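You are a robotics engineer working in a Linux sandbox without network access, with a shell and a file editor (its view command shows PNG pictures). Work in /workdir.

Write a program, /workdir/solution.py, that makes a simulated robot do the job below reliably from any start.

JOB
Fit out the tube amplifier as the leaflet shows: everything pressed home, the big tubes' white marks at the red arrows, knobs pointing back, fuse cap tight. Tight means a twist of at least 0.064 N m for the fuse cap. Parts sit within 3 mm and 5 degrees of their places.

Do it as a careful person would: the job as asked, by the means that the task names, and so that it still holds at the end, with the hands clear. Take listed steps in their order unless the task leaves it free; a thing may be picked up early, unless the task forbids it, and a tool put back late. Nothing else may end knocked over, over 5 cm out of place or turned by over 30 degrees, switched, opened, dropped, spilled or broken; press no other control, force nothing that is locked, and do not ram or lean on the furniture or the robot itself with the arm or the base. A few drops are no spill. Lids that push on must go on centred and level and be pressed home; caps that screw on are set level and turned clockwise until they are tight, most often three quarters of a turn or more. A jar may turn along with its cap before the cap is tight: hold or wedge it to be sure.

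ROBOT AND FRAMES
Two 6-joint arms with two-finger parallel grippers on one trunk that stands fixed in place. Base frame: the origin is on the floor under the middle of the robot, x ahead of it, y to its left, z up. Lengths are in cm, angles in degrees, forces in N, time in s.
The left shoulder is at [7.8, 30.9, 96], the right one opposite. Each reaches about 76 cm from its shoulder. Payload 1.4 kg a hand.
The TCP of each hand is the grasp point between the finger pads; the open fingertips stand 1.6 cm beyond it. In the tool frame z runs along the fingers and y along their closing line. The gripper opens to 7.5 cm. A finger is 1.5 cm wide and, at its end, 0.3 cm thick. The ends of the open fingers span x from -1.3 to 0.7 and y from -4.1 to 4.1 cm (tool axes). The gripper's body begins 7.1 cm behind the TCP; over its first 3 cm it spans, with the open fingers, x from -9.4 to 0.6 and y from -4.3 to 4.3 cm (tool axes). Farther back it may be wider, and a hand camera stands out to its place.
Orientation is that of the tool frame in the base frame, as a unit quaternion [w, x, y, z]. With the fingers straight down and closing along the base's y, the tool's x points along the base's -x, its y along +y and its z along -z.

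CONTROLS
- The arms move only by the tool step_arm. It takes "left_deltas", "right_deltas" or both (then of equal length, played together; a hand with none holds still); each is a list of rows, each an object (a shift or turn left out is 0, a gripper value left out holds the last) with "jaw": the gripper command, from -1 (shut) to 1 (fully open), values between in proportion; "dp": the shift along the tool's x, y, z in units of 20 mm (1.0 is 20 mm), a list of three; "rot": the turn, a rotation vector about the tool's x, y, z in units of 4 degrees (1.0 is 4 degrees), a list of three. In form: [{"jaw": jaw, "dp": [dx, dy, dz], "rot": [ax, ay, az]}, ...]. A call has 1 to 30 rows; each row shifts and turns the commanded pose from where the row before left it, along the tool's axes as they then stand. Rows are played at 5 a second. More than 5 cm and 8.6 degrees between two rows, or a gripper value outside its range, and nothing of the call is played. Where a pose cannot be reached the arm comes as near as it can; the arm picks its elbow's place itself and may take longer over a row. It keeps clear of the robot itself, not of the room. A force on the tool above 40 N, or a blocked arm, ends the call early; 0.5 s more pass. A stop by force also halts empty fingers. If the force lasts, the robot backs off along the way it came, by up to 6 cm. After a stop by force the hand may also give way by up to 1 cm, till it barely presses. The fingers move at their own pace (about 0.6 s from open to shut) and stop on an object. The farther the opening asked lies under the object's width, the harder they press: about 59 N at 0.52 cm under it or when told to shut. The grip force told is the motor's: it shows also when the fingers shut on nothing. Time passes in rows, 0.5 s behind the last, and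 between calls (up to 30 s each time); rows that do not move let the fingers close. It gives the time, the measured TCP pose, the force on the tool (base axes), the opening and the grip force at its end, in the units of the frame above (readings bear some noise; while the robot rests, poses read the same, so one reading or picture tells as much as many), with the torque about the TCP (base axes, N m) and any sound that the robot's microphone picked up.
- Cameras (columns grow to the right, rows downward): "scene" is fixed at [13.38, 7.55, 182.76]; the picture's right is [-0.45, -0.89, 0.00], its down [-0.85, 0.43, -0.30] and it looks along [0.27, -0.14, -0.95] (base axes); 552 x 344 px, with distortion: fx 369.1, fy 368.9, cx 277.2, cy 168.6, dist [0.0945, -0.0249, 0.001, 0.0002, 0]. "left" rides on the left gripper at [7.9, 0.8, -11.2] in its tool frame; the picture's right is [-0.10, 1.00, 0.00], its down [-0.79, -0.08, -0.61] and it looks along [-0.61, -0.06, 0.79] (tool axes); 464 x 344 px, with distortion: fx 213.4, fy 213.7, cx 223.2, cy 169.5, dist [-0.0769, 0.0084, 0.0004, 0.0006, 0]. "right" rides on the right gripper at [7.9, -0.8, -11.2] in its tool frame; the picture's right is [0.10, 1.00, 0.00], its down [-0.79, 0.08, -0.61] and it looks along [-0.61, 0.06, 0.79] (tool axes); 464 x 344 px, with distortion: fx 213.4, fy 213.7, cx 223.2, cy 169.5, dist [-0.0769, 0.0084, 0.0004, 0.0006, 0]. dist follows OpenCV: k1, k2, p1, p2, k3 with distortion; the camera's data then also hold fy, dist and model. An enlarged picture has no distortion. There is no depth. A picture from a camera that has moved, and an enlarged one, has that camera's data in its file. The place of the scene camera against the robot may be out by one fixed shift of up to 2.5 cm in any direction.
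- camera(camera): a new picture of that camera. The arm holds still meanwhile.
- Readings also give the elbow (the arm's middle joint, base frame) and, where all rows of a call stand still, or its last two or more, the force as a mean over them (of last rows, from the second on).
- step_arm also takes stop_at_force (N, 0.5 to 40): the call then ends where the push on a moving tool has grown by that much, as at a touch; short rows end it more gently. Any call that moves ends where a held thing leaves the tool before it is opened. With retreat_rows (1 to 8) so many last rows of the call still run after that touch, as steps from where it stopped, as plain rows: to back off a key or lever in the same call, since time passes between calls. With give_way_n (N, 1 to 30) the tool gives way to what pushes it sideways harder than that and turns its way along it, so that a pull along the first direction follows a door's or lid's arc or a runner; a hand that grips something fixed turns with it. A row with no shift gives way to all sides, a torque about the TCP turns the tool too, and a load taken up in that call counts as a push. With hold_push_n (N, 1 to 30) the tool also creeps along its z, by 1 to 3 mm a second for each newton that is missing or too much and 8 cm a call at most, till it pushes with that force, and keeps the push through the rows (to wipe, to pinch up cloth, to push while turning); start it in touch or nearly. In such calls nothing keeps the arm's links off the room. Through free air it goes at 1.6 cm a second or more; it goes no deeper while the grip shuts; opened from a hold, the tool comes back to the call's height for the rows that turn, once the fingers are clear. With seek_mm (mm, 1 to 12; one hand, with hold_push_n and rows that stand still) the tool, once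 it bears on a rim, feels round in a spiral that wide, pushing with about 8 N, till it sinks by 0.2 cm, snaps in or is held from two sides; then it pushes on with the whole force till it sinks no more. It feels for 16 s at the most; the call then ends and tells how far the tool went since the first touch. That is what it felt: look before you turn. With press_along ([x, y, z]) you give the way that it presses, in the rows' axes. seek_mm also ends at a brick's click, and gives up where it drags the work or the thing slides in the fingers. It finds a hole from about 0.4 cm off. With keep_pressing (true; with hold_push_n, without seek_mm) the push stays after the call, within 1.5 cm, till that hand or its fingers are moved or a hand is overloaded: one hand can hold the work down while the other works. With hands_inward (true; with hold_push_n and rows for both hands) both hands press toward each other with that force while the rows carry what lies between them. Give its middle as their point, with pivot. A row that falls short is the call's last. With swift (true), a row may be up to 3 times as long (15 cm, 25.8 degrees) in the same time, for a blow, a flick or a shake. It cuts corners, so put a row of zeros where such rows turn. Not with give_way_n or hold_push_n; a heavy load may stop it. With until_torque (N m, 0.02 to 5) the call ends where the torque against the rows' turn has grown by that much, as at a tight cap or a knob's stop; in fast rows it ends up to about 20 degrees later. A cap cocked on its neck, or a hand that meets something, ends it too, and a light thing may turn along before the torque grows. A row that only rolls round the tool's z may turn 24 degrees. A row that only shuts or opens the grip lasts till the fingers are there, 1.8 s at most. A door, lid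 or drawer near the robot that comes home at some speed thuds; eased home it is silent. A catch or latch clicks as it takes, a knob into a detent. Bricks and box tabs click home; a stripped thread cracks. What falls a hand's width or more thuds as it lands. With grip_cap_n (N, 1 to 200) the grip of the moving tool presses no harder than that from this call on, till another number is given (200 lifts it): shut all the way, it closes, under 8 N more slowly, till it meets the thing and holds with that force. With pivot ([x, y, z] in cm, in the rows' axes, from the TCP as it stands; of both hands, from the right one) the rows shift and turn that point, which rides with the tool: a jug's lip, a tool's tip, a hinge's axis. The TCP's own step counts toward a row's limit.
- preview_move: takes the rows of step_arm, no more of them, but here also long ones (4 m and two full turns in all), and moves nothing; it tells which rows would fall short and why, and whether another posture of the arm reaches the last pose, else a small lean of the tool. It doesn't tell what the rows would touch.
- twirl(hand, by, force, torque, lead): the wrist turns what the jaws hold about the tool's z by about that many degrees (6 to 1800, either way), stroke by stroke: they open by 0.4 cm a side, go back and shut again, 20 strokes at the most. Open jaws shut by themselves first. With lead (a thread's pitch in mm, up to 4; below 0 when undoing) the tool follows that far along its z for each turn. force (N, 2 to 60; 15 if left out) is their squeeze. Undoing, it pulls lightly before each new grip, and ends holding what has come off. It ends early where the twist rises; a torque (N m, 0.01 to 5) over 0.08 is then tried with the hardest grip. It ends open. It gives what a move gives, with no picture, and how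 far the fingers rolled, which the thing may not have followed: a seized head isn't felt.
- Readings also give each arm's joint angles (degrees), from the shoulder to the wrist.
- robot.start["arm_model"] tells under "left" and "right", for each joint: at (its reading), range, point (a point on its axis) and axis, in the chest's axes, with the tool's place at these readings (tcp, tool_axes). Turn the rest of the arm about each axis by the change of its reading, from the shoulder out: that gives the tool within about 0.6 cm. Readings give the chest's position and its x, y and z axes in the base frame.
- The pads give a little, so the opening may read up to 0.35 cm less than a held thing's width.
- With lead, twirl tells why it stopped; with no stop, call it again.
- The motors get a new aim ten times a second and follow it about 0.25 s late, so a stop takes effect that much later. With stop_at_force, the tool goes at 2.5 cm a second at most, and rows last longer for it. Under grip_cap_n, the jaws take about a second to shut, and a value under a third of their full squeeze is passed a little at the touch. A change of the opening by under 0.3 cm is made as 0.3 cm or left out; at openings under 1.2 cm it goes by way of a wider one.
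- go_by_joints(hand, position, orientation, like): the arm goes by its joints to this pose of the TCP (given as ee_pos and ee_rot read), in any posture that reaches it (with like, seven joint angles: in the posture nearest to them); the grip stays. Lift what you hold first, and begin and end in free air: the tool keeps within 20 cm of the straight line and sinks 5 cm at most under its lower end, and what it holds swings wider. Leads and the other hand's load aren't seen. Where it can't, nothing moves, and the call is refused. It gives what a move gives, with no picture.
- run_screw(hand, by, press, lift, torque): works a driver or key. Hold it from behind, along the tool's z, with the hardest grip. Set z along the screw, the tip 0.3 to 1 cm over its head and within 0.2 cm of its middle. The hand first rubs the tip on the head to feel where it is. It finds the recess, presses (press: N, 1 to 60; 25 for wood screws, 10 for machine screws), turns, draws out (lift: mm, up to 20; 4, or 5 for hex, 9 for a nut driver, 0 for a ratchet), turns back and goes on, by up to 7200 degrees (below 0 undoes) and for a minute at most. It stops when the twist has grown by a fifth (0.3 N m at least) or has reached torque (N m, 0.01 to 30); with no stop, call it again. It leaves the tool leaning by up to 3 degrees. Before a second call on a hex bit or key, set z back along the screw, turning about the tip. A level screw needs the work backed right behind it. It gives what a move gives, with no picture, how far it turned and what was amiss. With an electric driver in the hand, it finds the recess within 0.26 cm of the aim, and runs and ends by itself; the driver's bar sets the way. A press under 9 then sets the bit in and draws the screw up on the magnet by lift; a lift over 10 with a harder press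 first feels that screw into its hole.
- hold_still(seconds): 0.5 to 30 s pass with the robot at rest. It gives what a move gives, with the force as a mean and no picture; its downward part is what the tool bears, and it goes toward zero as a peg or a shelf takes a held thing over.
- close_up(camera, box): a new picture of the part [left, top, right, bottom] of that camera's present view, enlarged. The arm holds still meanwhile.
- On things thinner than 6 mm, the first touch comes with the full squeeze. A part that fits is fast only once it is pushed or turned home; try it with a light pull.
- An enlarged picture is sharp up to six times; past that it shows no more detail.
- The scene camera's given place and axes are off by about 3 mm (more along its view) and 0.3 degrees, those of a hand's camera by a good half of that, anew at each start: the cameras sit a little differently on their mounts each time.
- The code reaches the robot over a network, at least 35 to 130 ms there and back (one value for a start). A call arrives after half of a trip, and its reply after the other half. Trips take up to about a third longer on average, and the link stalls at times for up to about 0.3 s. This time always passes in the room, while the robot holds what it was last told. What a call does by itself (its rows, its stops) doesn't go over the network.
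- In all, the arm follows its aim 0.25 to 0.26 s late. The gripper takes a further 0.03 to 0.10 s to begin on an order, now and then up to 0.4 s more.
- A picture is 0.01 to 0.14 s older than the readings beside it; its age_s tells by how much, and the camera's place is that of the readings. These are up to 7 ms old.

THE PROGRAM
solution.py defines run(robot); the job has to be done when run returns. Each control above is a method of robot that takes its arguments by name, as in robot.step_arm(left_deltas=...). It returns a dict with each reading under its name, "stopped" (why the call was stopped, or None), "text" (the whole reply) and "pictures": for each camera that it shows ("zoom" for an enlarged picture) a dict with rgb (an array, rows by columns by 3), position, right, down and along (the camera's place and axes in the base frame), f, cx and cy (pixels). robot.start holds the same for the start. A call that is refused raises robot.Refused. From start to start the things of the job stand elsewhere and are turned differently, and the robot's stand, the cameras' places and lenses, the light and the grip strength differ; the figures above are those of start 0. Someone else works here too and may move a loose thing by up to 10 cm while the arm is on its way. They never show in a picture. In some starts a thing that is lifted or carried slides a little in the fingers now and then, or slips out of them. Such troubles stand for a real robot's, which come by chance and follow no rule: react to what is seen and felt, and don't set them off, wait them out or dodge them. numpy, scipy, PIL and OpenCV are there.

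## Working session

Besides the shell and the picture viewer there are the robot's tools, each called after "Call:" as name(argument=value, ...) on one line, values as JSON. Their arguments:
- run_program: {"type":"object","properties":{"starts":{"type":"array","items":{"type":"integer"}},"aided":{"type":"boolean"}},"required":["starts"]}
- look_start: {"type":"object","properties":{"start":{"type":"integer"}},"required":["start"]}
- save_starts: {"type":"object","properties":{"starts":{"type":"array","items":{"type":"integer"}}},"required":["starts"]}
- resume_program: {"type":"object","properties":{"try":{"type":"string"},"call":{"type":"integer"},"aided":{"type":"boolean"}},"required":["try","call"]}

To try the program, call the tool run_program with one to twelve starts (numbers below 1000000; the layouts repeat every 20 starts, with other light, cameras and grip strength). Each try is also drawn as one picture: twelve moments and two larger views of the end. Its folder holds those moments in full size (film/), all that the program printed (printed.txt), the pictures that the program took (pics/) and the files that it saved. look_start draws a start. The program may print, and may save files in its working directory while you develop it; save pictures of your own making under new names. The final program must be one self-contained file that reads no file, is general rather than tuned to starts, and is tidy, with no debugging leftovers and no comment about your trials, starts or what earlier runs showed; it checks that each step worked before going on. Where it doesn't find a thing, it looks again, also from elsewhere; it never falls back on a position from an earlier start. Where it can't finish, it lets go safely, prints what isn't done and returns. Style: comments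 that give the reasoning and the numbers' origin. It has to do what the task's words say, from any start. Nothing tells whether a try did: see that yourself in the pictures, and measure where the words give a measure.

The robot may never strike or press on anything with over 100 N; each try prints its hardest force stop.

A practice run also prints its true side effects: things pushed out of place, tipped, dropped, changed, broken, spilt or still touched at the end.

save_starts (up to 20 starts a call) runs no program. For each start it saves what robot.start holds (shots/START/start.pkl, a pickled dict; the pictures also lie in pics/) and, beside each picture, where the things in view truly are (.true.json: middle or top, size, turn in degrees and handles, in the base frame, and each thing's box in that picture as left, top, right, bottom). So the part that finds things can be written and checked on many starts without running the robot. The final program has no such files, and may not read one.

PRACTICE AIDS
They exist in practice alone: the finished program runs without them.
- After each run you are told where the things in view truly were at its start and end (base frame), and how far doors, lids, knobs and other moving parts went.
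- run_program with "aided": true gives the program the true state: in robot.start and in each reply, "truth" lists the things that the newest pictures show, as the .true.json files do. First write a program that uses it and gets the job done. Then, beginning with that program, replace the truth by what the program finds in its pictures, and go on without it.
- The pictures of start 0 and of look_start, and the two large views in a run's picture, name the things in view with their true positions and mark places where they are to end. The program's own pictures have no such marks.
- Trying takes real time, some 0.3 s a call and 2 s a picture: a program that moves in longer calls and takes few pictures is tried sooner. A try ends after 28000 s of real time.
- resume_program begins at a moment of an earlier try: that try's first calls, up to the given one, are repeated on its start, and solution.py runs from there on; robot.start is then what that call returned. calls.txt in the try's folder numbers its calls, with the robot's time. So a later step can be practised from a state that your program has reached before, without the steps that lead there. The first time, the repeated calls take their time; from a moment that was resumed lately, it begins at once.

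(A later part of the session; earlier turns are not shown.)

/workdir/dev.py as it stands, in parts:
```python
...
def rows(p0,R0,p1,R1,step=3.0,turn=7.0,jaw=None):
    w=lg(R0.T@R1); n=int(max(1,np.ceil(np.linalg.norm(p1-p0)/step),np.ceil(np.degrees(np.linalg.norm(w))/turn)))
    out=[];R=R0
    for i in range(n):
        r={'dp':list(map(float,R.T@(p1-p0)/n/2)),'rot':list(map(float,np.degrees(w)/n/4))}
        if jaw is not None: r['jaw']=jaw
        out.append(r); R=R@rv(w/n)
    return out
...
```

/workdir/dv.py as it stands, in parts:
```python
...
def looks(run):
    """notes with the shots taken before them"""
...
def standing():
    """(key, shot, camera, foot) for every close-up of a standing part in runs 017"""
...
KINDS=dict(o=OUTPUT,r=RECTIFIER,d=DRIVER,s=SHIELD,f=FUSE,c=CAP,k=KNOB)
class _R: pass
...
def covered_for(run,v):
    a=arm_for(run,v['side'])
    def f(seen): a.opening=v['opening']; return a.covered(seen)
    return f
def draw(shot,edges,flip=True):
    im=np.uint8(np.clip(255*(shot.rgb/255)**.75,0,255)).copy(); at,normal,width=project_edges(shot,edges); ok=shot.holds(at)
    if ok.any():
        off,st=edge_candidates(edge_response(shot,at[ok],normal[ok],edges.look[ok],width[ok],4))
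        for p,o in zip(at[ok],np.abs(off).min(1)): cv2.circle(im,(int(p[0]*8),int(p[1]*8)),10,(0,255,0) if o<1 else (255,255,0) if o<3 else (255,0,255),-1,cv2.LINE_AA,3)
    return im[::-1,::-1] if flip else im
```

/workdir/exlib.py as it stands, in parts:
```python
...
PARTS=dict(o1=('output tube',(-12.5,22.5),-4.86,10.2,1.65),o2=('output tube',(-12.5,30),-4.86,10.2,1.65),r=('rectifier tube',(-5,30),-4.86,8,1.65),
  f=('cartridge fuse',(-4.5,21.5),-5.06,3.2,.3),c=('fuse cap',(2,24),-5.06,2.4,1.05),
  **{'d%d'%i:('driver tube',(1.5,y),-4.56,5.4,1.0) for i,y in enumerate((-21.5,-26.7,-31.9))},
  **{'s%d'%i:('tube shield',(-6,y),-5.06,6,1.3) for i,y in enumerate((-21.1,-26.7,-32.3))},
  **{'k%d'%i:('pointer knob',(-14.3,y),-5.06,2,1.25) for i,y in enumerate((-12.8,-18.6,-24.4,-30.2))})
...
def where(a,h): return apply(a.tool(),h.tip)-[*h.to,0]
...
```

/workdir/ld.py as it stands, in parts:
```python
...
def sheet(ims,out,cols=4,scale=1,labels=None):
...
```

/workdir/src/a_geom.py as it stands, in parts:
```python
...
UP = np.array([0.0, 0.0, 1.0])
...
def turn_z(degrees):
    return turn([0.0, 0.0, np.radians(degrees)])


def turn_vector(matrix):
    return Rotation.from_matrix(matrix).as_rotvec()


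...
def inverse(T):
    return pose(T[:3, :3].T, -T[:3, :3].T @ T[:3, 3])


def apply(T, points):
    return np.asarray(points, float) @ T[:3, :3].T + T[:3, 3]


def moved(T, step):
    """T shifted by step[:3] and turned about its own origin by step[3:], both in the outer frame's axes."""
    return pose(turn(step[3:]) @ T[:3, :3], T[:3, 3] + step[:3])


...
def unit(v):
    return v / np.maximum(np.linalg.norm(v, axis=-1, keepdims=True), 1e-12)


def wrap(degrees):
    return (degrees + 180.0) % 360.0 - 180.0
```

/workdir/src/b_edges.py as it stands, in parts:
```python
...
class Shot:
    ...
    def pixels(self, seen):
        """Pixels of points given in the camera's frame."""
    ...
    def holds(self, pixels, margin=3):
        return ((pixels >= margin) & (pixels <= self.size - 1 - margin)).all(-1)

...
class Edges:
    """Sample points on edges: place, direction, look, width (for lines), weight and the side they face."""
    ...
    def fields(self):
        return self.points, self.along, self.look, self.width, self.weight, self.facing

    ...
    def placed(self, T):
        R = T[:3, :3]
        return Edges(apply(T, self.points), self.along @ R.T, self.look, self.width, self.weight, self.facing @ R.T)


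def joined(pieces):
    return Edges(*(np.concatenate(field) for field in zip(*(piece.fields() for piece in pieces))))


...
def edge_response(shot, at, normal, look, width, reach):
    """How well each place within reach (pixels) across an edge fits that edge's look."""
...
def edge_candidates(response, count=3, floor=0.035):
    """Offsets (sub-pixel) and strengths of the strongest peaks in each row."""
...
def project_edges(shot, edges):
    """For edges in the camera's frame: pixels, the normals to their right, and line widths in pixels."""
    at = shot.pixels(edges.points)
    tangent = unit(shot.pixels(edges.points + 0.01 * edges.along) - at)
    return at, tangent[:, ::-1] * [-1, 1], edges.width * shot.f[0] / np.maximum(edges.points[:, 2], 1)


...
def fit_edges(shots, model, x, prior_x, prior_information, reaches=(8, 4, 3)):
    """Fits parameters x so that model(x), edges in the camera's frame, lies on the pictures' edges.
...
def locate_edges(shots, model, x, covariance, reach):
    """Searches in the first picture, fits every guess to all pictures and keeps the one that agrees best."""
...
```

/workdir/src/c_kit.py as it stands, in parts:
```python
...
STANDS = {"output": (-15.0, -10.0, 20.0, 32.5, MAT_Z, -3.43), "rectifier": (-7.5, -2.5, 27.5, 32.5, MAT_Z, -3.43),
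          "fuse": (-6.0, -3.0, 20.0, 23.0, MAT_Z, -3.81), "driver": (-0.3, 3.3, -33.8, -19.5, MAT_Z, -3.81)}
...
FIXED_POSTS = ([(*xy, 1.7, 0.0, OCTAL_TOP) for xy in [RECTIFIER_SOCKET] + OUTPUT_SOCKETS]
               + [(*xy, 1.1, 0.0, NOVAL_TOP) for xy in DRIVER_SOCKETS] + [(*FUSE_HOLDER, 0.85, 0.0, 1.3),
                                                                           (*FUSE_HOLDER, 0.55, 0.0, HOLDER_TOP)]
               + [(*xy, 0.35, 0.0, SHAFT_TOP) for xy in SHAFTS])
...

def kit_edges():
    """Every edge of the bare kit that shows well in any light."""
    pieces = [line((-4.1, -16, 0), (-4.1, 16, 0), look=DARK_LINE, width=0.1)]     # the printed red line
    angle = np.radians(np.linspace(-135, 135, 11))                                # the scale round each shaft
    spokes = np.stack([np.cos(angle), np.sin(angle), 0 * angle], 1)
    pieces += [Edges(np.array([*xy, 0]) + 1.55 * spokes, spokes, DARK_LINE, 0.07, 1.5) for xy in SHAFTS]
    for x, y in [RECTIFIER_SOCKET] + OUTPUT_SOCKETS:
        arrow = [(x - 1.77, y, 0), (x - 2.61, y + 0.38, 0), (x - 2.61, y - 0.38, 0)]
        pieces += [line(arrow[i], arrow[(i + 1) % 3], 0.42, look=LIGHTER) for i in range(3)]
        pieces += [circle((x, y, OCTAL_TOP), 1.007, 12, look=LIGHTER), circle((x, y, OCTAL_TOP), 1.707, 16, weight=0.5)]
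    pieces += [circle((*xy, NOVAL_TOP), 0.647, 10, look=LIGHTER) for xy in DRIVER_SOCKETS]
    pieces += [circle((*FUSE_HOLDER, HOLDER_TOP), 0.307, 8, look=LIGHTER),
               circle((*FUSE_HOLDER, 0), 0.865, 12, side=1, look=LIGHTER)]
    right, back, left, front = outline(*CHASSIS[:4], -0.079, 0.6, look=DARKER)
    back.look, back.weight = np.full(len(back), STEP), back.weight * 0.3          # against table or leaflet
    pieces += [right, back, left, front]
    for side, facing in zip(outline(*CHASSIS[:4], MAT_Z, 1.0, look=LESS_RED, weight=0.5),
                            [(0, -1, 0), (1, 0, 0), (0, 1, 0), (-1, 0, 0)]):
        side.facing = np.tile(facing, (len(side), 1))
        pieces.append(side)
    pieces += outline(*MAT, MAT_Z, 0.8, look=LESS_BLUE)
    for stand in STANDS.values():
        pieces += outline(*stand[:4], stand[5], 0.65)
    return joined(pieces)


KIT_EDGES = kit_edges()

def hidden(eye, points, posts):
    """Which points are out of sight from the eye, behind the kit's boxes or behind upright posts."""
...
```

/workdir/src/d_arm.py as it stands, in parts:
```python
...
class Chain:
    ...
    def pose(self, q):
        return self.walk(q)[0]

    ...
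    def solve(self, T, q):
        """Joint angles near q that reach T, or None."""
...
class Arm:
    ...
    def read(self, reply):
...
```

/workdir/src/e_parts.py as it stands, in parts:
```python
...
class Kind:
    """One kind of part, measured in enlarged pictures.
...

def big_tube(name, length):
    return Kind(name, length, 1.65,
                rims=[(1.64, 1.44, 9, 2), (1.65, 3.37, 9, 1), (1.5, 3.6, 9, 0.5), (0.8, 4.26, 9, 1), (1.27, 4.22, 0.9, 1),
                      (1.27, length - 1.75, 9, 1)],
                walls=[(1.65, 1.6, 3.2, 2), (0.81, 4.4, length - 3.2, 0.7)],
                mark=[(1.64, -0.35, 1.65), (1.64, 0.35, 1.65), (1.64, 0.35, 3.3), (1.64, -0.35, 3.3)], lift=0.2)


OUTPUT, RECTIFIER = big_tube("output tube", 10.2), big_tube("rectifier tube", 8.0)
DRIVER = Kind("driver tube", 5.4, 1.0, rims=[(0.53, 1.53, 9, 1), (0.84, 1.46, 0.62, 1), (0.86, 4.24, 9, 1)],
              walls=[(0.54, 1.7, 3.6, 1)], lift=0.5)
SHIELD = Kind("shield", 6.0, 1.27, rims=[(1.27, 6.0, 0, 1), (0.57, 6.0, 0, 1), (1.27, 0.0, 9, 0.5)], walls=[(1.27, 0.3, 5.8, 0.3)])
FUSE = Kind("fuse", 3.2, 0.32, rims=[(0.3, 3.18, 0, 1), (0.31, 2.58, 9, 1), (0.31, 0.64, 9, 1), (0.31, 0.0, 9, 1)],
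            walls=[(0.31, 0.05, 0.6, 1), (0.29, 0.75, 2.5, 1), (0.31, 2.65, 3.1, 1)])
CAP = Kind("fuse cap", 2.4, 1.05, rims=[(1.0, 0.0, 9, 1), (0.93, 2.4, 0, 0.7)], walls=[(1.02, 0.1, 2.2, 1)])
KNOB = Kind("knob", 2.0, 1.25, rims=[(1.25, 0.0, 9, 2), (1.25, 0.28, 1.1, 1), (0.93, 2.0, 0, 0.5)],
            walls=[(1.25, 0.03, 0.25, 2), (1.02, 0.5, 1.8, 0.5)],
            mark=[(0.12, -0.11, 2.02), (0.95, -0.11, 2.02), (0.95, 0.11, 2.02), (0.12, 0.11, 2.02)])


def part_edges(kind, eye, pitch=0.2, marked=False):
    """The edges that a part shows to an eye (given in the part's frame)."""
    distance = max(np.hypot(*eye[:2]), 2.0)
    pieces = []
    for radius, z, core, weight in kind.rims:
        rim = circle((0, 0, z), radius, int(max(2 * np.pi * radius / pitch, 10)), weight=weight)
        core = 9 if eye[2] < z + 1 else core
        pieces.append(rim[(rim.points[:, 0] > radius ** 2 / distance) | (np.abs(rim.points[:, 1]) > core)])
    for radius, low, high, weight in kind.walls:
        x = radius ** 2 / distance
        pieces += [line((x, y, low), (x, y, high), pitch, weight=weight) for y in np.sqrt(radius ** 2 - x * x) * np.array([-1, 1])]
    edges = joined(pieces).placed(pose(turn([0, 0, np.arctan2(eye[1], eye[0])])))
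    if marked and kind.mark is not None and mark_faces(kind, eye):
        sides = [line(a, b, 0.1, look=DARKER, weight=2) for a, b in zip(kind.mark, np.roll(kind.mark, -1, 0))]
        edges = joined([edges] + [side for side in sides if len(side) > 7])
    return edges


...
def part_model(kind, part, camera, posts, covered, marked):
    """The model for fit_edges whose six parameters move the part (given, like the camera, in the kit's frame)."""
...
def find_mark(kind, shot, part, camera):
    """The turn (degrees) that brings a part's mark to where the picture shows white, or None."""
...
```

```bash
cd /workdir && cat > t21.py <<'EOF'
exec(open('dv.py').read())
S=standing(); YAW=dict(o1=-140,o2=-70,r=-55,k0=-65,k1=-130,k2=-25,k3=-105)
def posts_but(key): return [(*p[1],p[4],p[2],p[2]+p[3]) for k,p in PARTS.items() if k!=key]
cov=np.diag(np.r_[.25,.25,.15,np.radians([.5,.5,4])]**2); rng=np.random.default_rng(0); R={}; ims={}
for d in S:
    k=d['key']; kind=KINDS[k[0]]; cv=covered_for('017_start%d'%d['st'],d['v'])
    T=pose(None,d['foot']+np.r_[rng.normal(0,.15,2),0])
    fit=locate_edges([d['shot']],part_model(kind,T,d['cam'],posts_but(k),cv,False),np.zeros(6),cov,40); T=moved(T,fit.x); e=e0=np.nan
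    if kind.mark is not None:
        m=find_mark(kind,d['shot'],T,d['cam'])
        if m is not None:
            T=T@pose(turn_z(m)); want=YAW[k]+90+(0 if k[0]=='k' else 180); e0=wrap(np.degrees(turn_vector(T[:3,:3])[2])-want)
            fit=fit_edges([d['shot']],part_model(kind,T,d['cam'],posts_but(k),cv,True),np.zeros(6),np.zeros(6),np.linalg.inv(cov),(6,3)); T=moved(T,fit.x); e=wrap(np.degrees(np.arctan2(T[1,0],T[0,0]))-want)
    R.setdefault(k[0],[]).append([*(T[:3,3]-d['foot']),fit.share,fit.hits,e0,e])
    if d['st']==3: ims.setdefault(k[0],[]).append(draw(d['shot'],part_model(kind,T,d['cam'],posts_but(k),cv,True)(np.zeros(6),None)[0]))
for k,r in R.items():
    r=np.array(r); print(k,'med',np.nanmedian(r,0),'\n   p5',np.nanpercentile(r,5,0),'\n  p95',np.nanpercentile(r,95,0),'nomark',np.isnan(r[:,-1]).sum(),len(r))
sheet([i for k in ims for i in (ims[k][0],ims[k][-1])],'v/a.png',4,.95)
EOF
python3 t21.py 2>&1 | grep -v -i warn && echo ok
```

```text
  r=np.array(r); print(k,'med',np.nanmedian(r,0),'\n   p5',np.nanpercentile(r,5,0),'\n  p95',np.nanpercentile(r,95,0),'nomark',np.isnan(r[:,-1]).sum(),len(r))
  return fnb._ureduce(a,
o med [  0.03   0.01  -0.08   0.86 148.     2.    -0.04] 
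   p5 [-0.01 -0.12 -0.27  0.8  56.6  -0.8  -0.46] 
  p95 [  0.1    0.09   0.1    0.93 179.4   83.8   83.82] nomark 28 45
r med [  0.07   0.05  -0.09   0.82 122.    -0.49  -0.38] 
   p5 [  -0.03   -0.04   -0.49    0.7   108.6  -145.98 -145.08] 
  p95 [  0.26   0.21   0.12   0.89 135.6    2.51   0.99] nomark 8 25
f med [-0.    0.04  0.1   0.85 29.     nan   nan] 
   p5 [-0.05 -0.01  0.02  0.68 23.     nan   nan] 
  p95 [ 0.05  0.21  0.18  0.91 31.     nan   nan] nomark 25 25
c med [-0.05  0.06  0.14  0.9  58.     nan   nan] 
   p5 [-0.09 -0.11  0.    0.    0.     nan   nan] 
  p95 [ 0.18  0.13  0.3   0.98 63.     nan   nan] nomark 25 25
d med [-0.03  0.    0.07  0.83 51.     nan   nan] 
   p5 [-0.17 -0.18 -0.03  0.7   6.4    nan   nan] 
  p95 [ 0.1   0.08  0.25  0.93 56.     nan   nan] nomark 65 65
s med [ -0.09   0.01   0.31   0.94 117.      nan    nan] 
   p5 [-0.15 -0.13  0.07  0.89 38.     nan   nan] 
  p95 [ -0.01   0.14   0.37   0.99 127.      nan    nan] nomark 65 65
k med [ 0.01  0.03  0.07  0.74 72.   -0.5  -0.71] 
   p5 [-0.05 -0.02 -0.05  0.64 42.   -2.49 -4.33] 
  p95 [ 0.05  0.11  0.17  0.93 84.8   1.    2.72] nomark 0 85
ok
```

View /workdir/v/a.png

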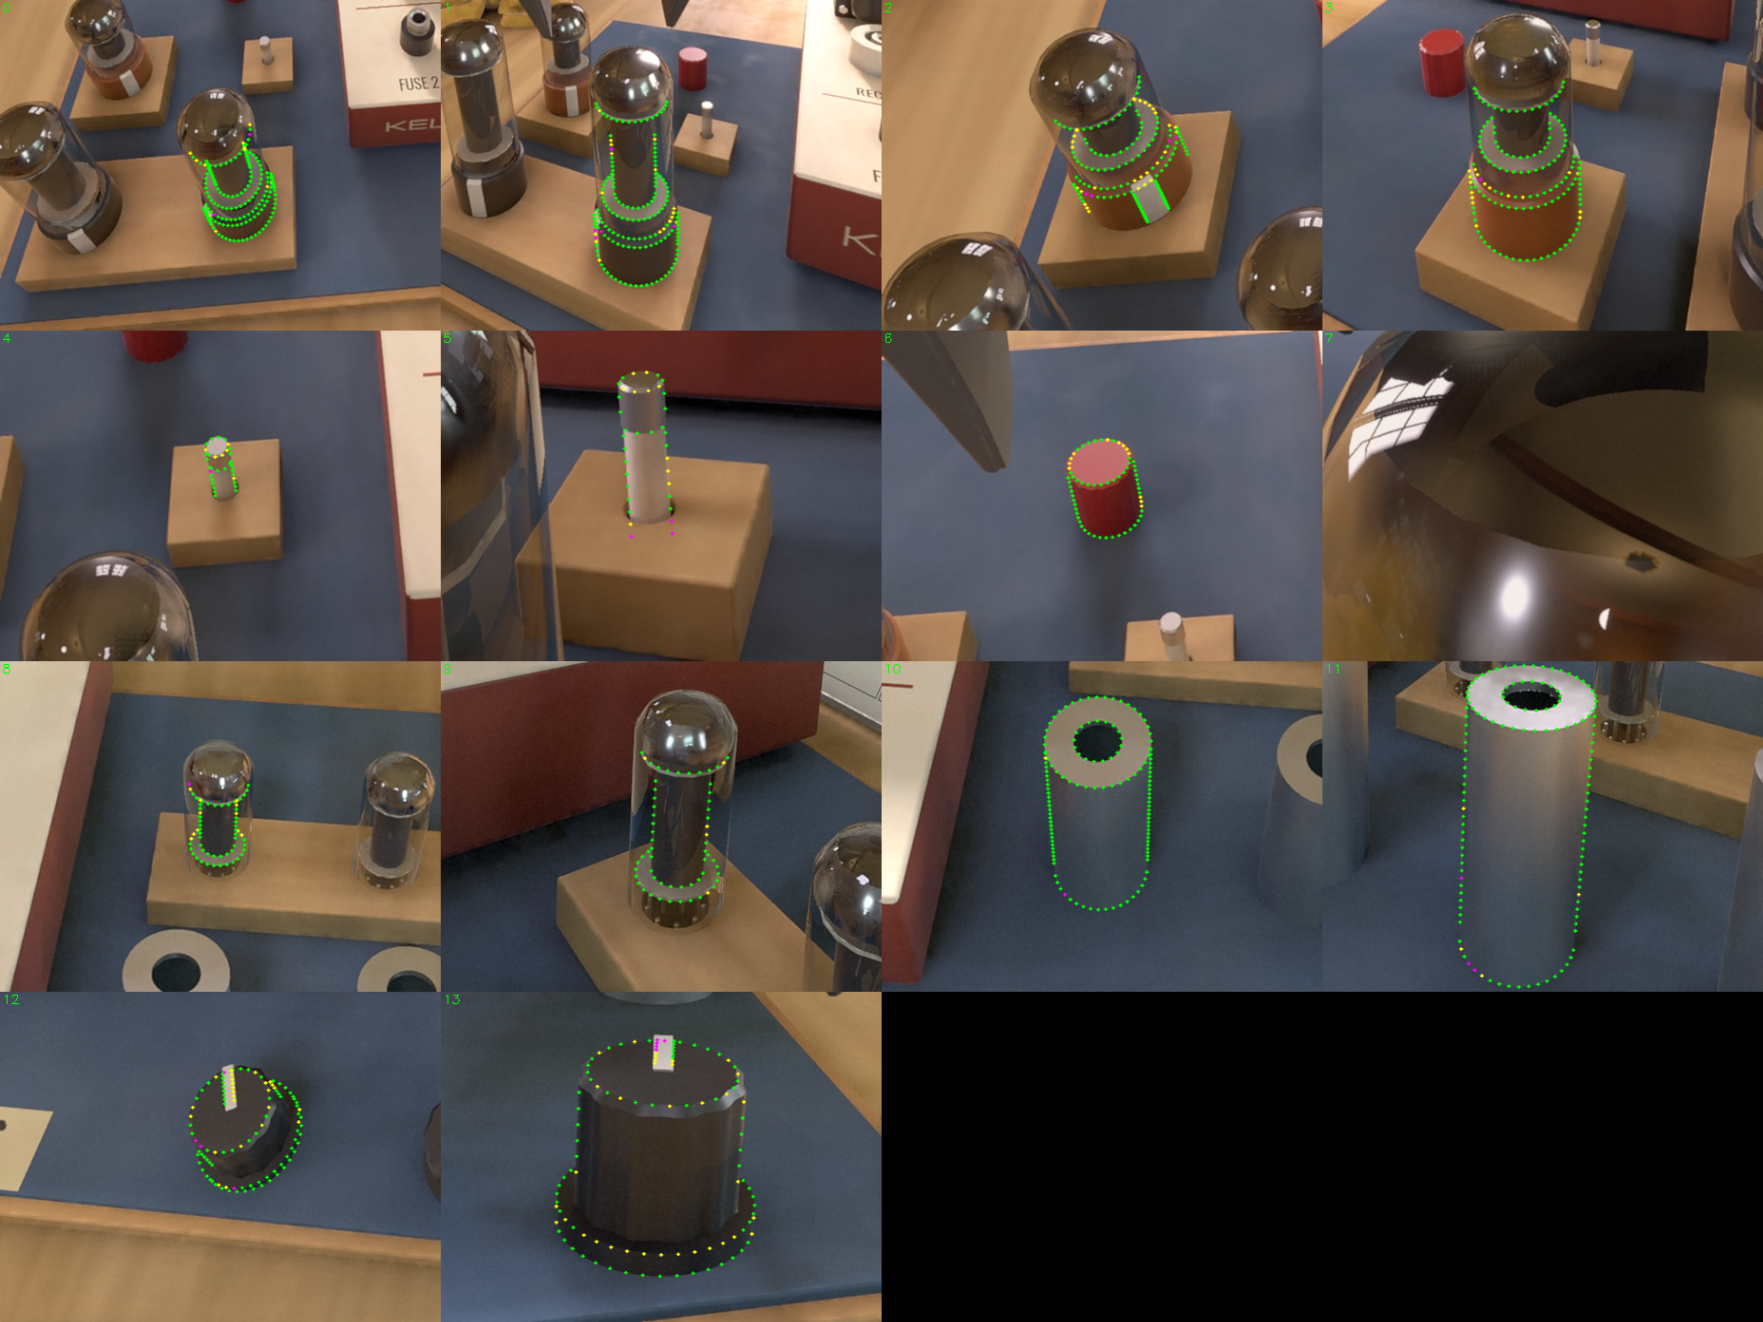

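```bash
cd /workdir && cat >> dv.py <<'EOF'
YAW=dict(o1=-140,o2=-70,r=-55,k0=-65,k1=-130,k2=-25,k3=-105)
def posts_but(key): return [(*p[1],p[4],p[2],p[2]+p[3]) for k,p in PARTS.items() if k!=key]
def bundle(kind,D,rounds=3):
    """D: dicts with shot, cam, T (prior pose), cov, posts, cv. Refines kind's radii and heights in place."""
    for it in range(rounds):
        feats=[('rim',i) for i in range(len(kind.rims))]+[('wall',i) for i in range(len(kind.walls))]+([('mark',0)] if kind.mark is not None else [])
        n=2*len(feats); A=np.eye(n)/.15**2; b=np.zeros(n); E=[]; sh=[]; cnt=np.zeros((len(feats),2))
        for d in D:
            s,cam=d['shot'],d['cam']; Pi=np.linalg.inv(d['cov']); model=part_model(kind,d['T'],cam,d['posts'],d['cv'],True)
            fit=locate_edges([s],model,np.zeros(6),d['cov']*4,40) if 'x' not in d else None
            fit=fit_edges([s],model,fit.x if fit else d['x'],np.zeros(6),Pi,(5,3)); d['x']=fit.x; d['fit']=fit
            if fit.hits<20 or fit.share<.5: continue
            T=moved(d['T'],fit.x); E.append(fit.x); sh.append(fit.share); rows=[]
            for fi,(ft,i) in enumerate(feats):
                k1=Kind('',kind.length,1,[kind.rims[i]] if ft=='rim' else [],[kind.walls[i]] if ft=='wall' else [(.1,0,.1,0)],kind.mark if ft=='mark' else None)
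                m=part_model(k1,d['T'],cam,d['posts'],d['cv'],True); e,ch=m(fit.x,None)
                if not len(e): continue
                at,normal,w=project_edges(s,e); ok=s.holds(at)&(e.weight>0)
                if not ok.any(): continue
                off,st=edge_candidates(edge_response(s,at,normal,e.look,w,5)); j=np.abs(off).argmin(1); off=off[np.arange(len(j)),j]; st=st[np.arange(len(j)),j]
                J=np.zeros((len(e),6+n)); f=lambda P:((s.pixels(P)-at)*normal).sum(1)/1e-4
                for q in range(6): J[:,q]=f(m(fit.x+1e-4*np.eye(6)[q],ch)[0].points)
                C=inverse(cam)@T; rad=unit(ch.points*[1,1,0]); dirs=[rad,UP+0*rad] if ft!='mark' else [np.sign(ch.points*[0,1,0]),(UP if kind is KNOB else np.eye(3)[0])+0*rad]
                for q in range(1+(ft!='wall')): J[:,6+2*fi+q]=f(apply(C,ch.points+1e-4*dirs[q]))
                wt=ok*e.weight*np.minimum(st/.12,1)*np.clip(1-(off/(3.5 if it<2 else 2))**2,0,1)**2/.8**2; rows.append((J,np.where(wt>0,off,0),wt)); cnt[fi]+=[(ok&(abs(off)<1)).sum(),ok.sum()]
            J,r,w=(np.concatenate(v) for v in zip(*rows)); H=J.T@(w[:,None]*J); g=J.T@(w*r); H[:6,:6]+=Pi; g[:6]-=Pi@fit.x
            K=H[6:,:6]@np.linalg.inv(H[:6,:6]); A+=H[6:,6:]-K@H[:6,6:]; b+=g[6:]-K@g[:6]
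        dx=np.linalg.solve(A,b)
        for fi,(ft,i) in enumerate(feats):
            if ft=='rim': r=kind.rims[i]; kind.rims[i]=(r[0]+dx[2*fi],r[1]+dx[2*fi+1],*r[2:])
            if ft=='wall': r=kind.walls[i]; kind.walls[i]=(r[0]+dx[2*fi],*r[1:])
            if ft=='mark': kind.mark=kind.mark+np.sign(kind.mark*[0,1,0])*dx[2*fi]+(UP if kind is KNOB else np.eye(3)[0])*dx[2*fi+1]
    E=np.array(E); E[:,3:]=np.degrees(E[:,3:]); print(kind.name,len(E),'share %.2f'%np.mean(sh),'mean',E.mean(0),'sd',E.std(0),'hit',cnt[:,0]/np.maximum(cnt[:,1],1))
    print('   rims',[tuple(np.round(r,3).tolist()) for r in kind.rims],'\n   walls',[tuple(np.round(r,3).tolist()) for r in kind.walls],'' if kind.mark is None else kind.mark[2].round(3).tolist())
EOF
cat > t22.py <<'EOF'
exec(open('dv.py').read())
S=standing(); NAME={'r':8.0}
cov=np.diag(np.r_[.07,.07,.07,np.radians([.4,.4,1])]**2); hc=np.diag(np.r_[.05,.05,.05,np.radians([1.2,1.2,1])]**2)
H={}
for run,order in (('012_start0','dskrfc'),('013_start1','kd'),('016_start1','k'),('016_start6','k')):
    i=-1; n=0
    for v in looks(run):
        if v['tag']=='gripped': i+=1; n=0
        if v['tag'] in('lifted','over','hover') and v['truth'] and len(v['shots'])>2 and n<6:
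            k=order[i]; n+=1
            for s in v['shots'][2:4]: H.setdefault(k,[]).append(dict(shot=s,cam=v['camera'],T=pose(turn_z(v['truth']['yaw']+90+180*(k=='r')),v['truth']['c']-UP*KINDS[k].length/2),cov=hc,posts=[],cv=covered_for(run,v),hand=1))
for k in sys.argv[1]:
    D=[dict(shot=d['shot'],cam=d['cam'],T=pose(turn_z(YAW.get(d['key'],-90)+90+180*(k in 'or')),d['foot']),cov=cov,posts=posts_but(d['key']),cv=covered_for('017_start%d'%d['st'],d['v'])) for d in S if d['key'][0]==k]
    D=D[::2] if len(D)>40 else D
    bundle(KINDS[k],D+H.get(k,[]),4)
    if k in H: x=np.array([d['x'] for d in H[k]]); x[:,3:]=np.degrees(x[:,3:]); print('   hand',len(x),x.mean(0),x.std(0),np.mean([d['fit'].share for d in H[k]]))
EOF
(python3 t22.py ordf > /tmp/a1.txt 2>&1 &) ; python3 t22.py skc; sleep 25; cat /tmp/a1.txt
```

```text
shield 36 share 0.94 mean [-0.01  0.01 -0.01  0.   -0.07 -0.  ] sd [0.02 0.01 0.03 0.1  0.12 0.  ] hit [0.99 1.   0.76 0.89]
   rims [(1.286, 6.107, 0.0, 1.0), (0.581, 6.109, 0.0, 1.0), (1.279, 0.102, 9.0, 0.5)] 
   walls [(1.284, 0.3, 5.8, 0.3)] 
   hand 6 [-0.01  0.    0.03 -0.48  0.06 -0.  ] [0.02 0.02 0.07 0.57 0.57 0.  ] 0.7155081566002867
knob 40 share 0.88 mean [-0.01  0.02 -0.01  0.    0.16 -0.03] sd [0.03 0.02 0.02 0.12 0.35 0.16] hit [0.95 0.8  0.58 0.99 0.75 1.  ]
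   rims [(1.236, 0.115, 9.0, 2.0), (1.248, 0.422, 1.1, 1.0), (0.925, 2.133, 0.0, 0.5)] 
   walls [(1.24, 0.03, 0.25, 2.0), (1.031, 0.5, 1.8, 0.5)] [0.95, 0.136, 2.151]
   hand 22 [ 0.    0.03 -0.01  0.03  1.62  0.31] [0.03 0.03 0.07 0.62 1.53 0.33] 0.3684331943105111
fuse cap 26 share 0.89 mean [ 0.01  0.03  0.01  0.12 -0.03  0.  ] sd [0.03 0.03 0.03 0.21 0.08 0.  ] hit [0.85 0.9  0.94]
   rims [(1.021, 0.108, 9.0, 1.0), (0.933, 2.506, 0.0, 0.7)] 
   walls [(1.023, 0.1, 2.2, 1.0)] 
   hand 6 [-0.01  0.   -0.03  0.35 -0.1   0.  ] [0.02 0.03 0.01 0.18 0.08 0.  ] 0.7720689088394659
output tube 23 share 0.90 mean [ 0.    0.01  0.01  0.03 -0.03  0.04] sd [0.03 0.02 0.04 0.12 0.11 0.09] hit [0.96 0.93 0.83 1.   0.92 0.78 0.72 0.87 1.  ]
   rims [(1.634, 1.481, 9.0, 2.0), (1.645, 3.376, 9.0, 1.0), (1.49, 3.66, 9.0, 0.5), (0.794, 4.277, 9.0, 1.0), (1.275, 4.247, 0.9, 1.0), (1.271, 8.468, 9.0, 1.0)] 
   walls [(1.619, 1.6, 3.2, 2.0), (0.805, 4.4, 7.0, 0.7)] [1.631, 0.335, 3.3]
rectifier tube 29 share 0.89 mean [-0.02  0.04 -0.01  0.09 -0.12  0.25] sd [0.05 0.04 0.05 0.27 0.38 0.33] hit [0.93 0.87 0.66 0.97 0.92 0.78 0.74 0.89 1.  ]
   rims [(1.633, 1.5, 9.0, 2.0), (1.657, 3.434, 9.0, 1.0), (1.486, 3.669, 9.0, 0.5), (0.796, 4.315, 9.0, 1.0), (1.275, 4.281, 0.9, 1.0), (1.278, 6.331, 9.0, 1.0)] 
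   walls [(1.633, 1.6, 3.2, 2.0), (0.802, 4.4, 4.8, 0.7)] [1.616, 0.327, 3.3]
   hand 6 [-0.12  0.06  0.05  0.91 -0.35  2.19] [0.04 0.1  0.05 1.45 0.66 2.95] 0.7123799531724568
driver tube 48 share 0.84 mean [-0.02  0.03 -0.    0.3  -0.08  0.  ] sd [0.05 0.04 0.04 0.55 0.76 0.  ] hit [0.76 0.85 0.82 0.91]
   rims [(0.535, 1.641, 9.0, 1.0), (0.865, 1.603, 0.62, 1.0), (0.851, 4.363, 9.0, 1.0)] 
   walls [(0.547, 1.7, 3.6, 1.0)] 
   hand 18 [-0.    0.07  0.02  0.73 -0.4  -0.  ] [0.07 0.04 0.06 0.43 1.01 0.  ] 0.7403893367995797
fuse 25 share 0.85 mean [ 0.    0.03  0.01 -0.   -0.02 -0.  ] sd [0.02 0.02 0.02 0.1  0.07 0.  ] hit [0.81 0.98 0.   0.   0.   0.82 0.95]
   rims [(0.316, 3.266, 0.0, 1.0), (0.312, 2.667, 9.0, 1.0), (0.31, 0.64, 9.0, 1.0), (0.31, 0.0, 9.0, 1.0)] 
   walls [(0.31, 0.05, 0.6, 1.0), (0.29, 0.75, 2.5, 1.0), (0.317, 2.65, 3.1, 1.0)] 
   hand 6 [ 0.   -0.01  0.07  0.38 -0.22  0.  ] [0.02 0.01 0.03 1.27 0.66 0.  ] 0.763888888888889
```

```bash
cd /workdir && python3 - <<'EOF'
s=open('src/e_parts.py').read()
a=s.index("def big_tube"); b=s.index("def part_edges")
s=s[:a]+'''def big_tube(name, length):
    return Kind(name, length, 1.65,
                rims=[(1.634, 1.41, 9, 2), (1.65, 3.33, 9, 1), (1.49, 3.585, 9, 0.5), (0.795, 4.215, 9, 1), (1.275, 4.185, 0.9, 1),
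                      (1.275, length - 1.775, 9, 1)],
                walls=[(1.63, 1.6, 3.2, 2), (0.803, 4.4, length - 3.2, 0.7)],
                mark=[(1.625, -0.33, 1.6), (1.625, 0.33, 1.6), (1.625, 0.33, 3.25), (1.625, -0.33, 3.25)], lift=0.18)


OUTPUT, RECTIFIER = big_tube("output tube", 10.2), big_tube("rectifier tube", 8.0)
DRIVER = Kind("driver tube", 5.4, 1.0, rims=[(0.535, 1.54, 9, 1), (0.86, 1.5, 0.62, 1), (0.855, 4.26, 9, 1)],
              walls=[(0.547, 1.7, 3.6, 1)], lift=0.5)
SHIELD = Kind("shield", 6.0, 1.29, rims=[(1.286, 6.0, 0, 1), (0.581, 6.0, 0, 1), (1.282, 0.0, 9, 0.7)], walls=[(1.284, 0.3, 5.8, 0.3)])
FUSE = Kind("fuse", 3.2, 0.32, rims=[(0.316, 3.17, 0, 1), (0.315, 2.57, 9, 1), (0.315, 0.63, 9, 1), (0.315, 0.02, 9, 1)],
            walls=[(0.317, 0.05, 0.6, 1), (0.29, 0.75, 2.5, 1), (0.317, 2.65, 3.1, 1)])
CAP = Kind("fuse cap", 2.4, 1.05, rims=[(1.021, 0.0, 9, 1), (0.933, 2.4, 0, 0.7)], walls=[(1.023, 0.1, 2.2, 1)])
KNOB = Kind("knob", 2.0, 1.25, rims=[(1.24, 0.0, 9, 2), (1.246, 0.31, 1.1, 1), (0.925, 2.02, 0, 0.5)],
            walls=[(1.243, 0.03, 0.28, 2), (1.031, 0.5, 1.8, 0.5)],
            mark=[(0.12, -0.136, 2.04), (0.95, -0.136, 2.04), (0.95, 0.136, 2.04), (0.12, 0.136, 2.04)])


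'''+s[b:]
open('src/e_parts.py','w').write(s)
EOF
cat > t23.py <<'EOF'
exec(open('dv.py').read())
# per-piece offsets of the kit model
src=open('src/c_kit.py').read(); body=src[src.index('def kit_edges'):src.index('KIT_EDGES = ')].replace('return joined(pieces)','return pieces'); exec(body); pieces=kit_edges()
names=['red']+['tick']*4+(['arrow']*3+['oct_in','oct_out'])*3+['noval']*3+['hold_in','hold_foot']+['top_'+s for s in 'rblf']+['foot_'+s for s in 'rblf']+['mat_'+s for s in 'rblf']+[k[:3]+'_'+s for k in STANDS for s in 'rblf']
assert len(names)==len(pieces); G=list(dict.fromkeys(names)); gid=np.concatenate([[G.index(n)]*len(p) for n,p in zip(names,pieces)])
K=joined(pieces); out=np.cross(K.along,UP); n=2*len(G); tot=np.zeros(n)
V=[]
for run in ['017_start%d'%s for s in(2,3,4,7,8)]+['012_start0','013_start1','016_start6']:
    L=[v for v in looks(run) if v['tag'] in('view','near','over','above','hover','first','lifted')]; L=L if len(L)<30 else L[:3]+L[3::4]
    for v in L: v['run']=run
    V+=L
for it in range(4):
    P=K.points+out*tot[0::2][gid,None]+UP*tot[1::2][gid,None]; E=Edges(P,*K.fields()[1:])
    pr=np.tile([.15,.15],len(G)); pr[[1,3,5]]=.002; pr[[0,2]]=.002; A=np.diag(1/pr**2); b=-A@tot; cnt=np.zeros((len(G),2)); sh=[]
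    for v in V:
        cam=v['camera']; eye=cam[:3,3]; seen=apply(inverse(cam),P); posts=posts_but('')
        if v['tag'] in('over','hover','lifted'): c=v['tool'][:3,3]; posts=posts+[(c[0],c[1],1.7,c[2]-4.5,c[2]+3)]
        keep=(seen[:,2]>3)&(((eye-P)*E.facing).sum(1)>=0)&~hidden(eye,K.points,FIXED_POSTS+posts)&~covered_for(v['run'],v)(seen); ch=E[keep]; g=gid[keep]
        model=lambda x,c:(ch.placed(inverse(moved(cam,x))),None); Pi=np.diag(1/np.r_[[.3]*3,[.01]*3]**2)
        fit=fit_edges(v['shots'][:2],model,v.get('x',np.zeros(6)),np.zeros(6),Pi,(4,3)); v['x']=fit.x; sh.append(fit.share); e=model(fit.x,0)[0]; I=inverse(moved(cam,fit.x)); H=np.zeros((6+n,6+n)); gg=np.zeros(6+n)
        for s in v['shots'][:2]:
            at,normal,w=project_edges(s,e); ok=s.holds(at)
            off,st=edge_candidates(edge_response(s,at,normal,e.look,w,5)); j=np.abs(off).argmin(1); off=off[np.arange(len(j)),j]; st=st[np.arange(len(j)),j]
            J=np.zeros((len(e),6+n)); f=lambda Q:((s.pixels(Q)-at)*normal).sum(1)/1e-4
            for q in range(6): J[:,q]=f(model(fit.x+1e-4*np.eye(6)[q],0)[0].points)
            J[np.arange(len(e)),6+2*g]=f(apply(I,ch.points+1e-4*out[keep])); J[np.arange(len(e)),7+2*g]=f(apply(I,ch.points+1e-4*UP))
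            wt=ok*e.weight*np.minimum(st/.12,1)*np.clip(1-(off/(4 if it<2 else 2.5))**2,0,1)**2/.8**2; H+=J.T@(wt[:,None]*J); gg+=J.T@(wt*np.where(wt>0,off,0))
            np.add.at(cnt,g,np.c_[ok&(abs(off)<1),ok])
        H[:6,:6]+=Pi; Kk=H[6:,:6]@np.linalg.inv(H[:6,:6]); A+=H[6:,6:]-Kk@H[:6,6:]; b+=gg[6:]-Kk@gg[:6]
    tot+=np.linalg.solve(A,b); print(it,np.mean(sh),np.percentile(sh,10))
    if it==0: c0=cnt
sd=np.sqrt(np.diag(np.linalg.inv(A)))
for i,gname in enumerate(G): print('%-10s out %6.3f z %6.3f  sd %.3f %.3f hit %.2f -> %.2f n %d'%(gname,tot[2*i],tot[2*i+1],sd[2*i],sd[2*i+1],c0[i,0]/max(1,c0[i,1]),cnt[i,0]/max(1,cnt[i,1]),cnt[i,1]))
EOF
python3 t23.py
```

```text
0 0.8420605555766266 0.6927571403220766
1 0.8471874757994114 0.6904856000621622
2 0.8480150497300994 0.6922704466627372
3 0.8494596589349198 0.6927922415663337
red        out  0.002 z -0.000  sd 0.001 0.001 hit 0.90 -> 0.90 n 8196
tick       out  0.000 z -0.001  sd 0.001 0.001 hit 0.84 -> 0.85 n 5230
arrow      out  0.019 z  0.002  sd 0.002 0.002 hit 0.79 -> 0.81 n 2707
oct_in     out -0.015 z -0.014  sd 0.002 0.002 hit 0.59 -> 0.62 n 5297
oct_out    out  0.011 z  0.037  sd 0.002 0.002 hit 0.78 -> 0.79 n 6732
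noval      out -0.022 z  0.021  sd 0.002 0.002 hit 0.74 -> 0.76 n 4433
hold_in    out -0.029 z -0.008  sd 0.004 0.005 hit 0.47 -> 0.46 n 895
hold_foot  out -0.005 z  0.043  sd 0.005 0.005 hit 0.88 -> 0.95 n 784
top_r      out  0.002 z -0.016  sd 0.003 0.003 hit 0.84 -> 0.84 n 4240
top_b      out -0.065 z  0.066  sd 0.017 0.007 hit 0.80 -> 0.82 n 2668
top_l      out  0.022 z  0.011  sd 0.003 0.003 hit 0.96 -> 0.97 n 3076
top_f      out -0.000 z -0.034  sd 0.002 0.002 hit 0.99 -> 0.99 n 7230
foot_r     out  0.081 z  0.163  sd 0.010 0.012 hit 0.40 -> 0.46 n 908
foot_b     out  0.000 z  0.000  sd 0.150 0.150 hit 0.00 -> 0.00 n 0
foot_l     out -0.043 z  0.158  sd 0.008 0.012 hit 0.25 -> 0.35 n 938
foot_f     out -0.230 z -0.009  sd 0.006 0.009 hit 0.14 -> 0.32 n 3133
mat_r      out -0.012 z -0.031  sd 0.009 0.012 hit 0.96 -> 0.96 n 1222
mat_b      out -0.023 z  0.019  sd 0.014 0.009 hit 0.98 -> 0.99 n 3155
mat_l      out -0.029 z  0.041  sd 0.009 0.010 hit 0.97 -> 0.97 n 1377
mat_f      out -0.010 z -0.055  sd 0.004 0.008 hit 0.99 -> 0.98 n 4715
out_r      out  0.023 z  0.045  sd 0.005 0.008 hit 0.85 -> 0.87 n 440
out_b      out  0.004 z  0.030  sd 0.004 0.009 hit 0.90 -> 0.91 n 893
out_l      out  0.001 z  0.055  sd 0.010 0.014 hit 0.89 -> 0.91 n 257
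out_f      out  0.035 z  0.022  sd 0.004 0.012 hit 0.83 -> 0.88 n 1085
rec_r      out  0.021 z  0.069  sd 0.007 0.010 hit 0.98 -> 0.97 n 413
rec_b      out  0.017 z  0.012  sd 0.024 0.041 hit 0.91 -> 0.91 n 258
rec_l      out  0.018 z  0.108  sd 0.009 0.012 hit 0.82 -> 0.88 n 287
rec_f      out  0.000 z -0.024  sd 0.007 0.014 hit 0.95 -> 0.95 n 443
fus_r      out  0.006 z  0.057  sd 0.006 0.008 hit 0.99 -> 0.99 n 335
fus_b      out  0.020 z  0.020  sd 0.016 0.021 hit 0.95 -> 0.99 n 252
fus_l      out  0.016 z  0.061  sd 0.006 0.008 hit 0.97 -> 0.98 n 364
fus_f      out  0.006 z  0.011  sd 0.007 0.015 hit 0.91 -> 0.93 n 370
dri_r      out  0.037 z -0.094  sd 0.013 0.021 hit 0.66 -> 0.58 n 195
dri_b      out  0.031 z -0.025  sd 0.010 0.008 hit 0.98 -> 0.98 n 961
dri_l      out  0.008 z  0.015  sd 0.006 0.008 hit 1.00 -> 1.00 n 382
dri_f      out -0.014 z -0.035  sd 0.006 0.006 hit 0.98 -> 0.98 n 1603
```

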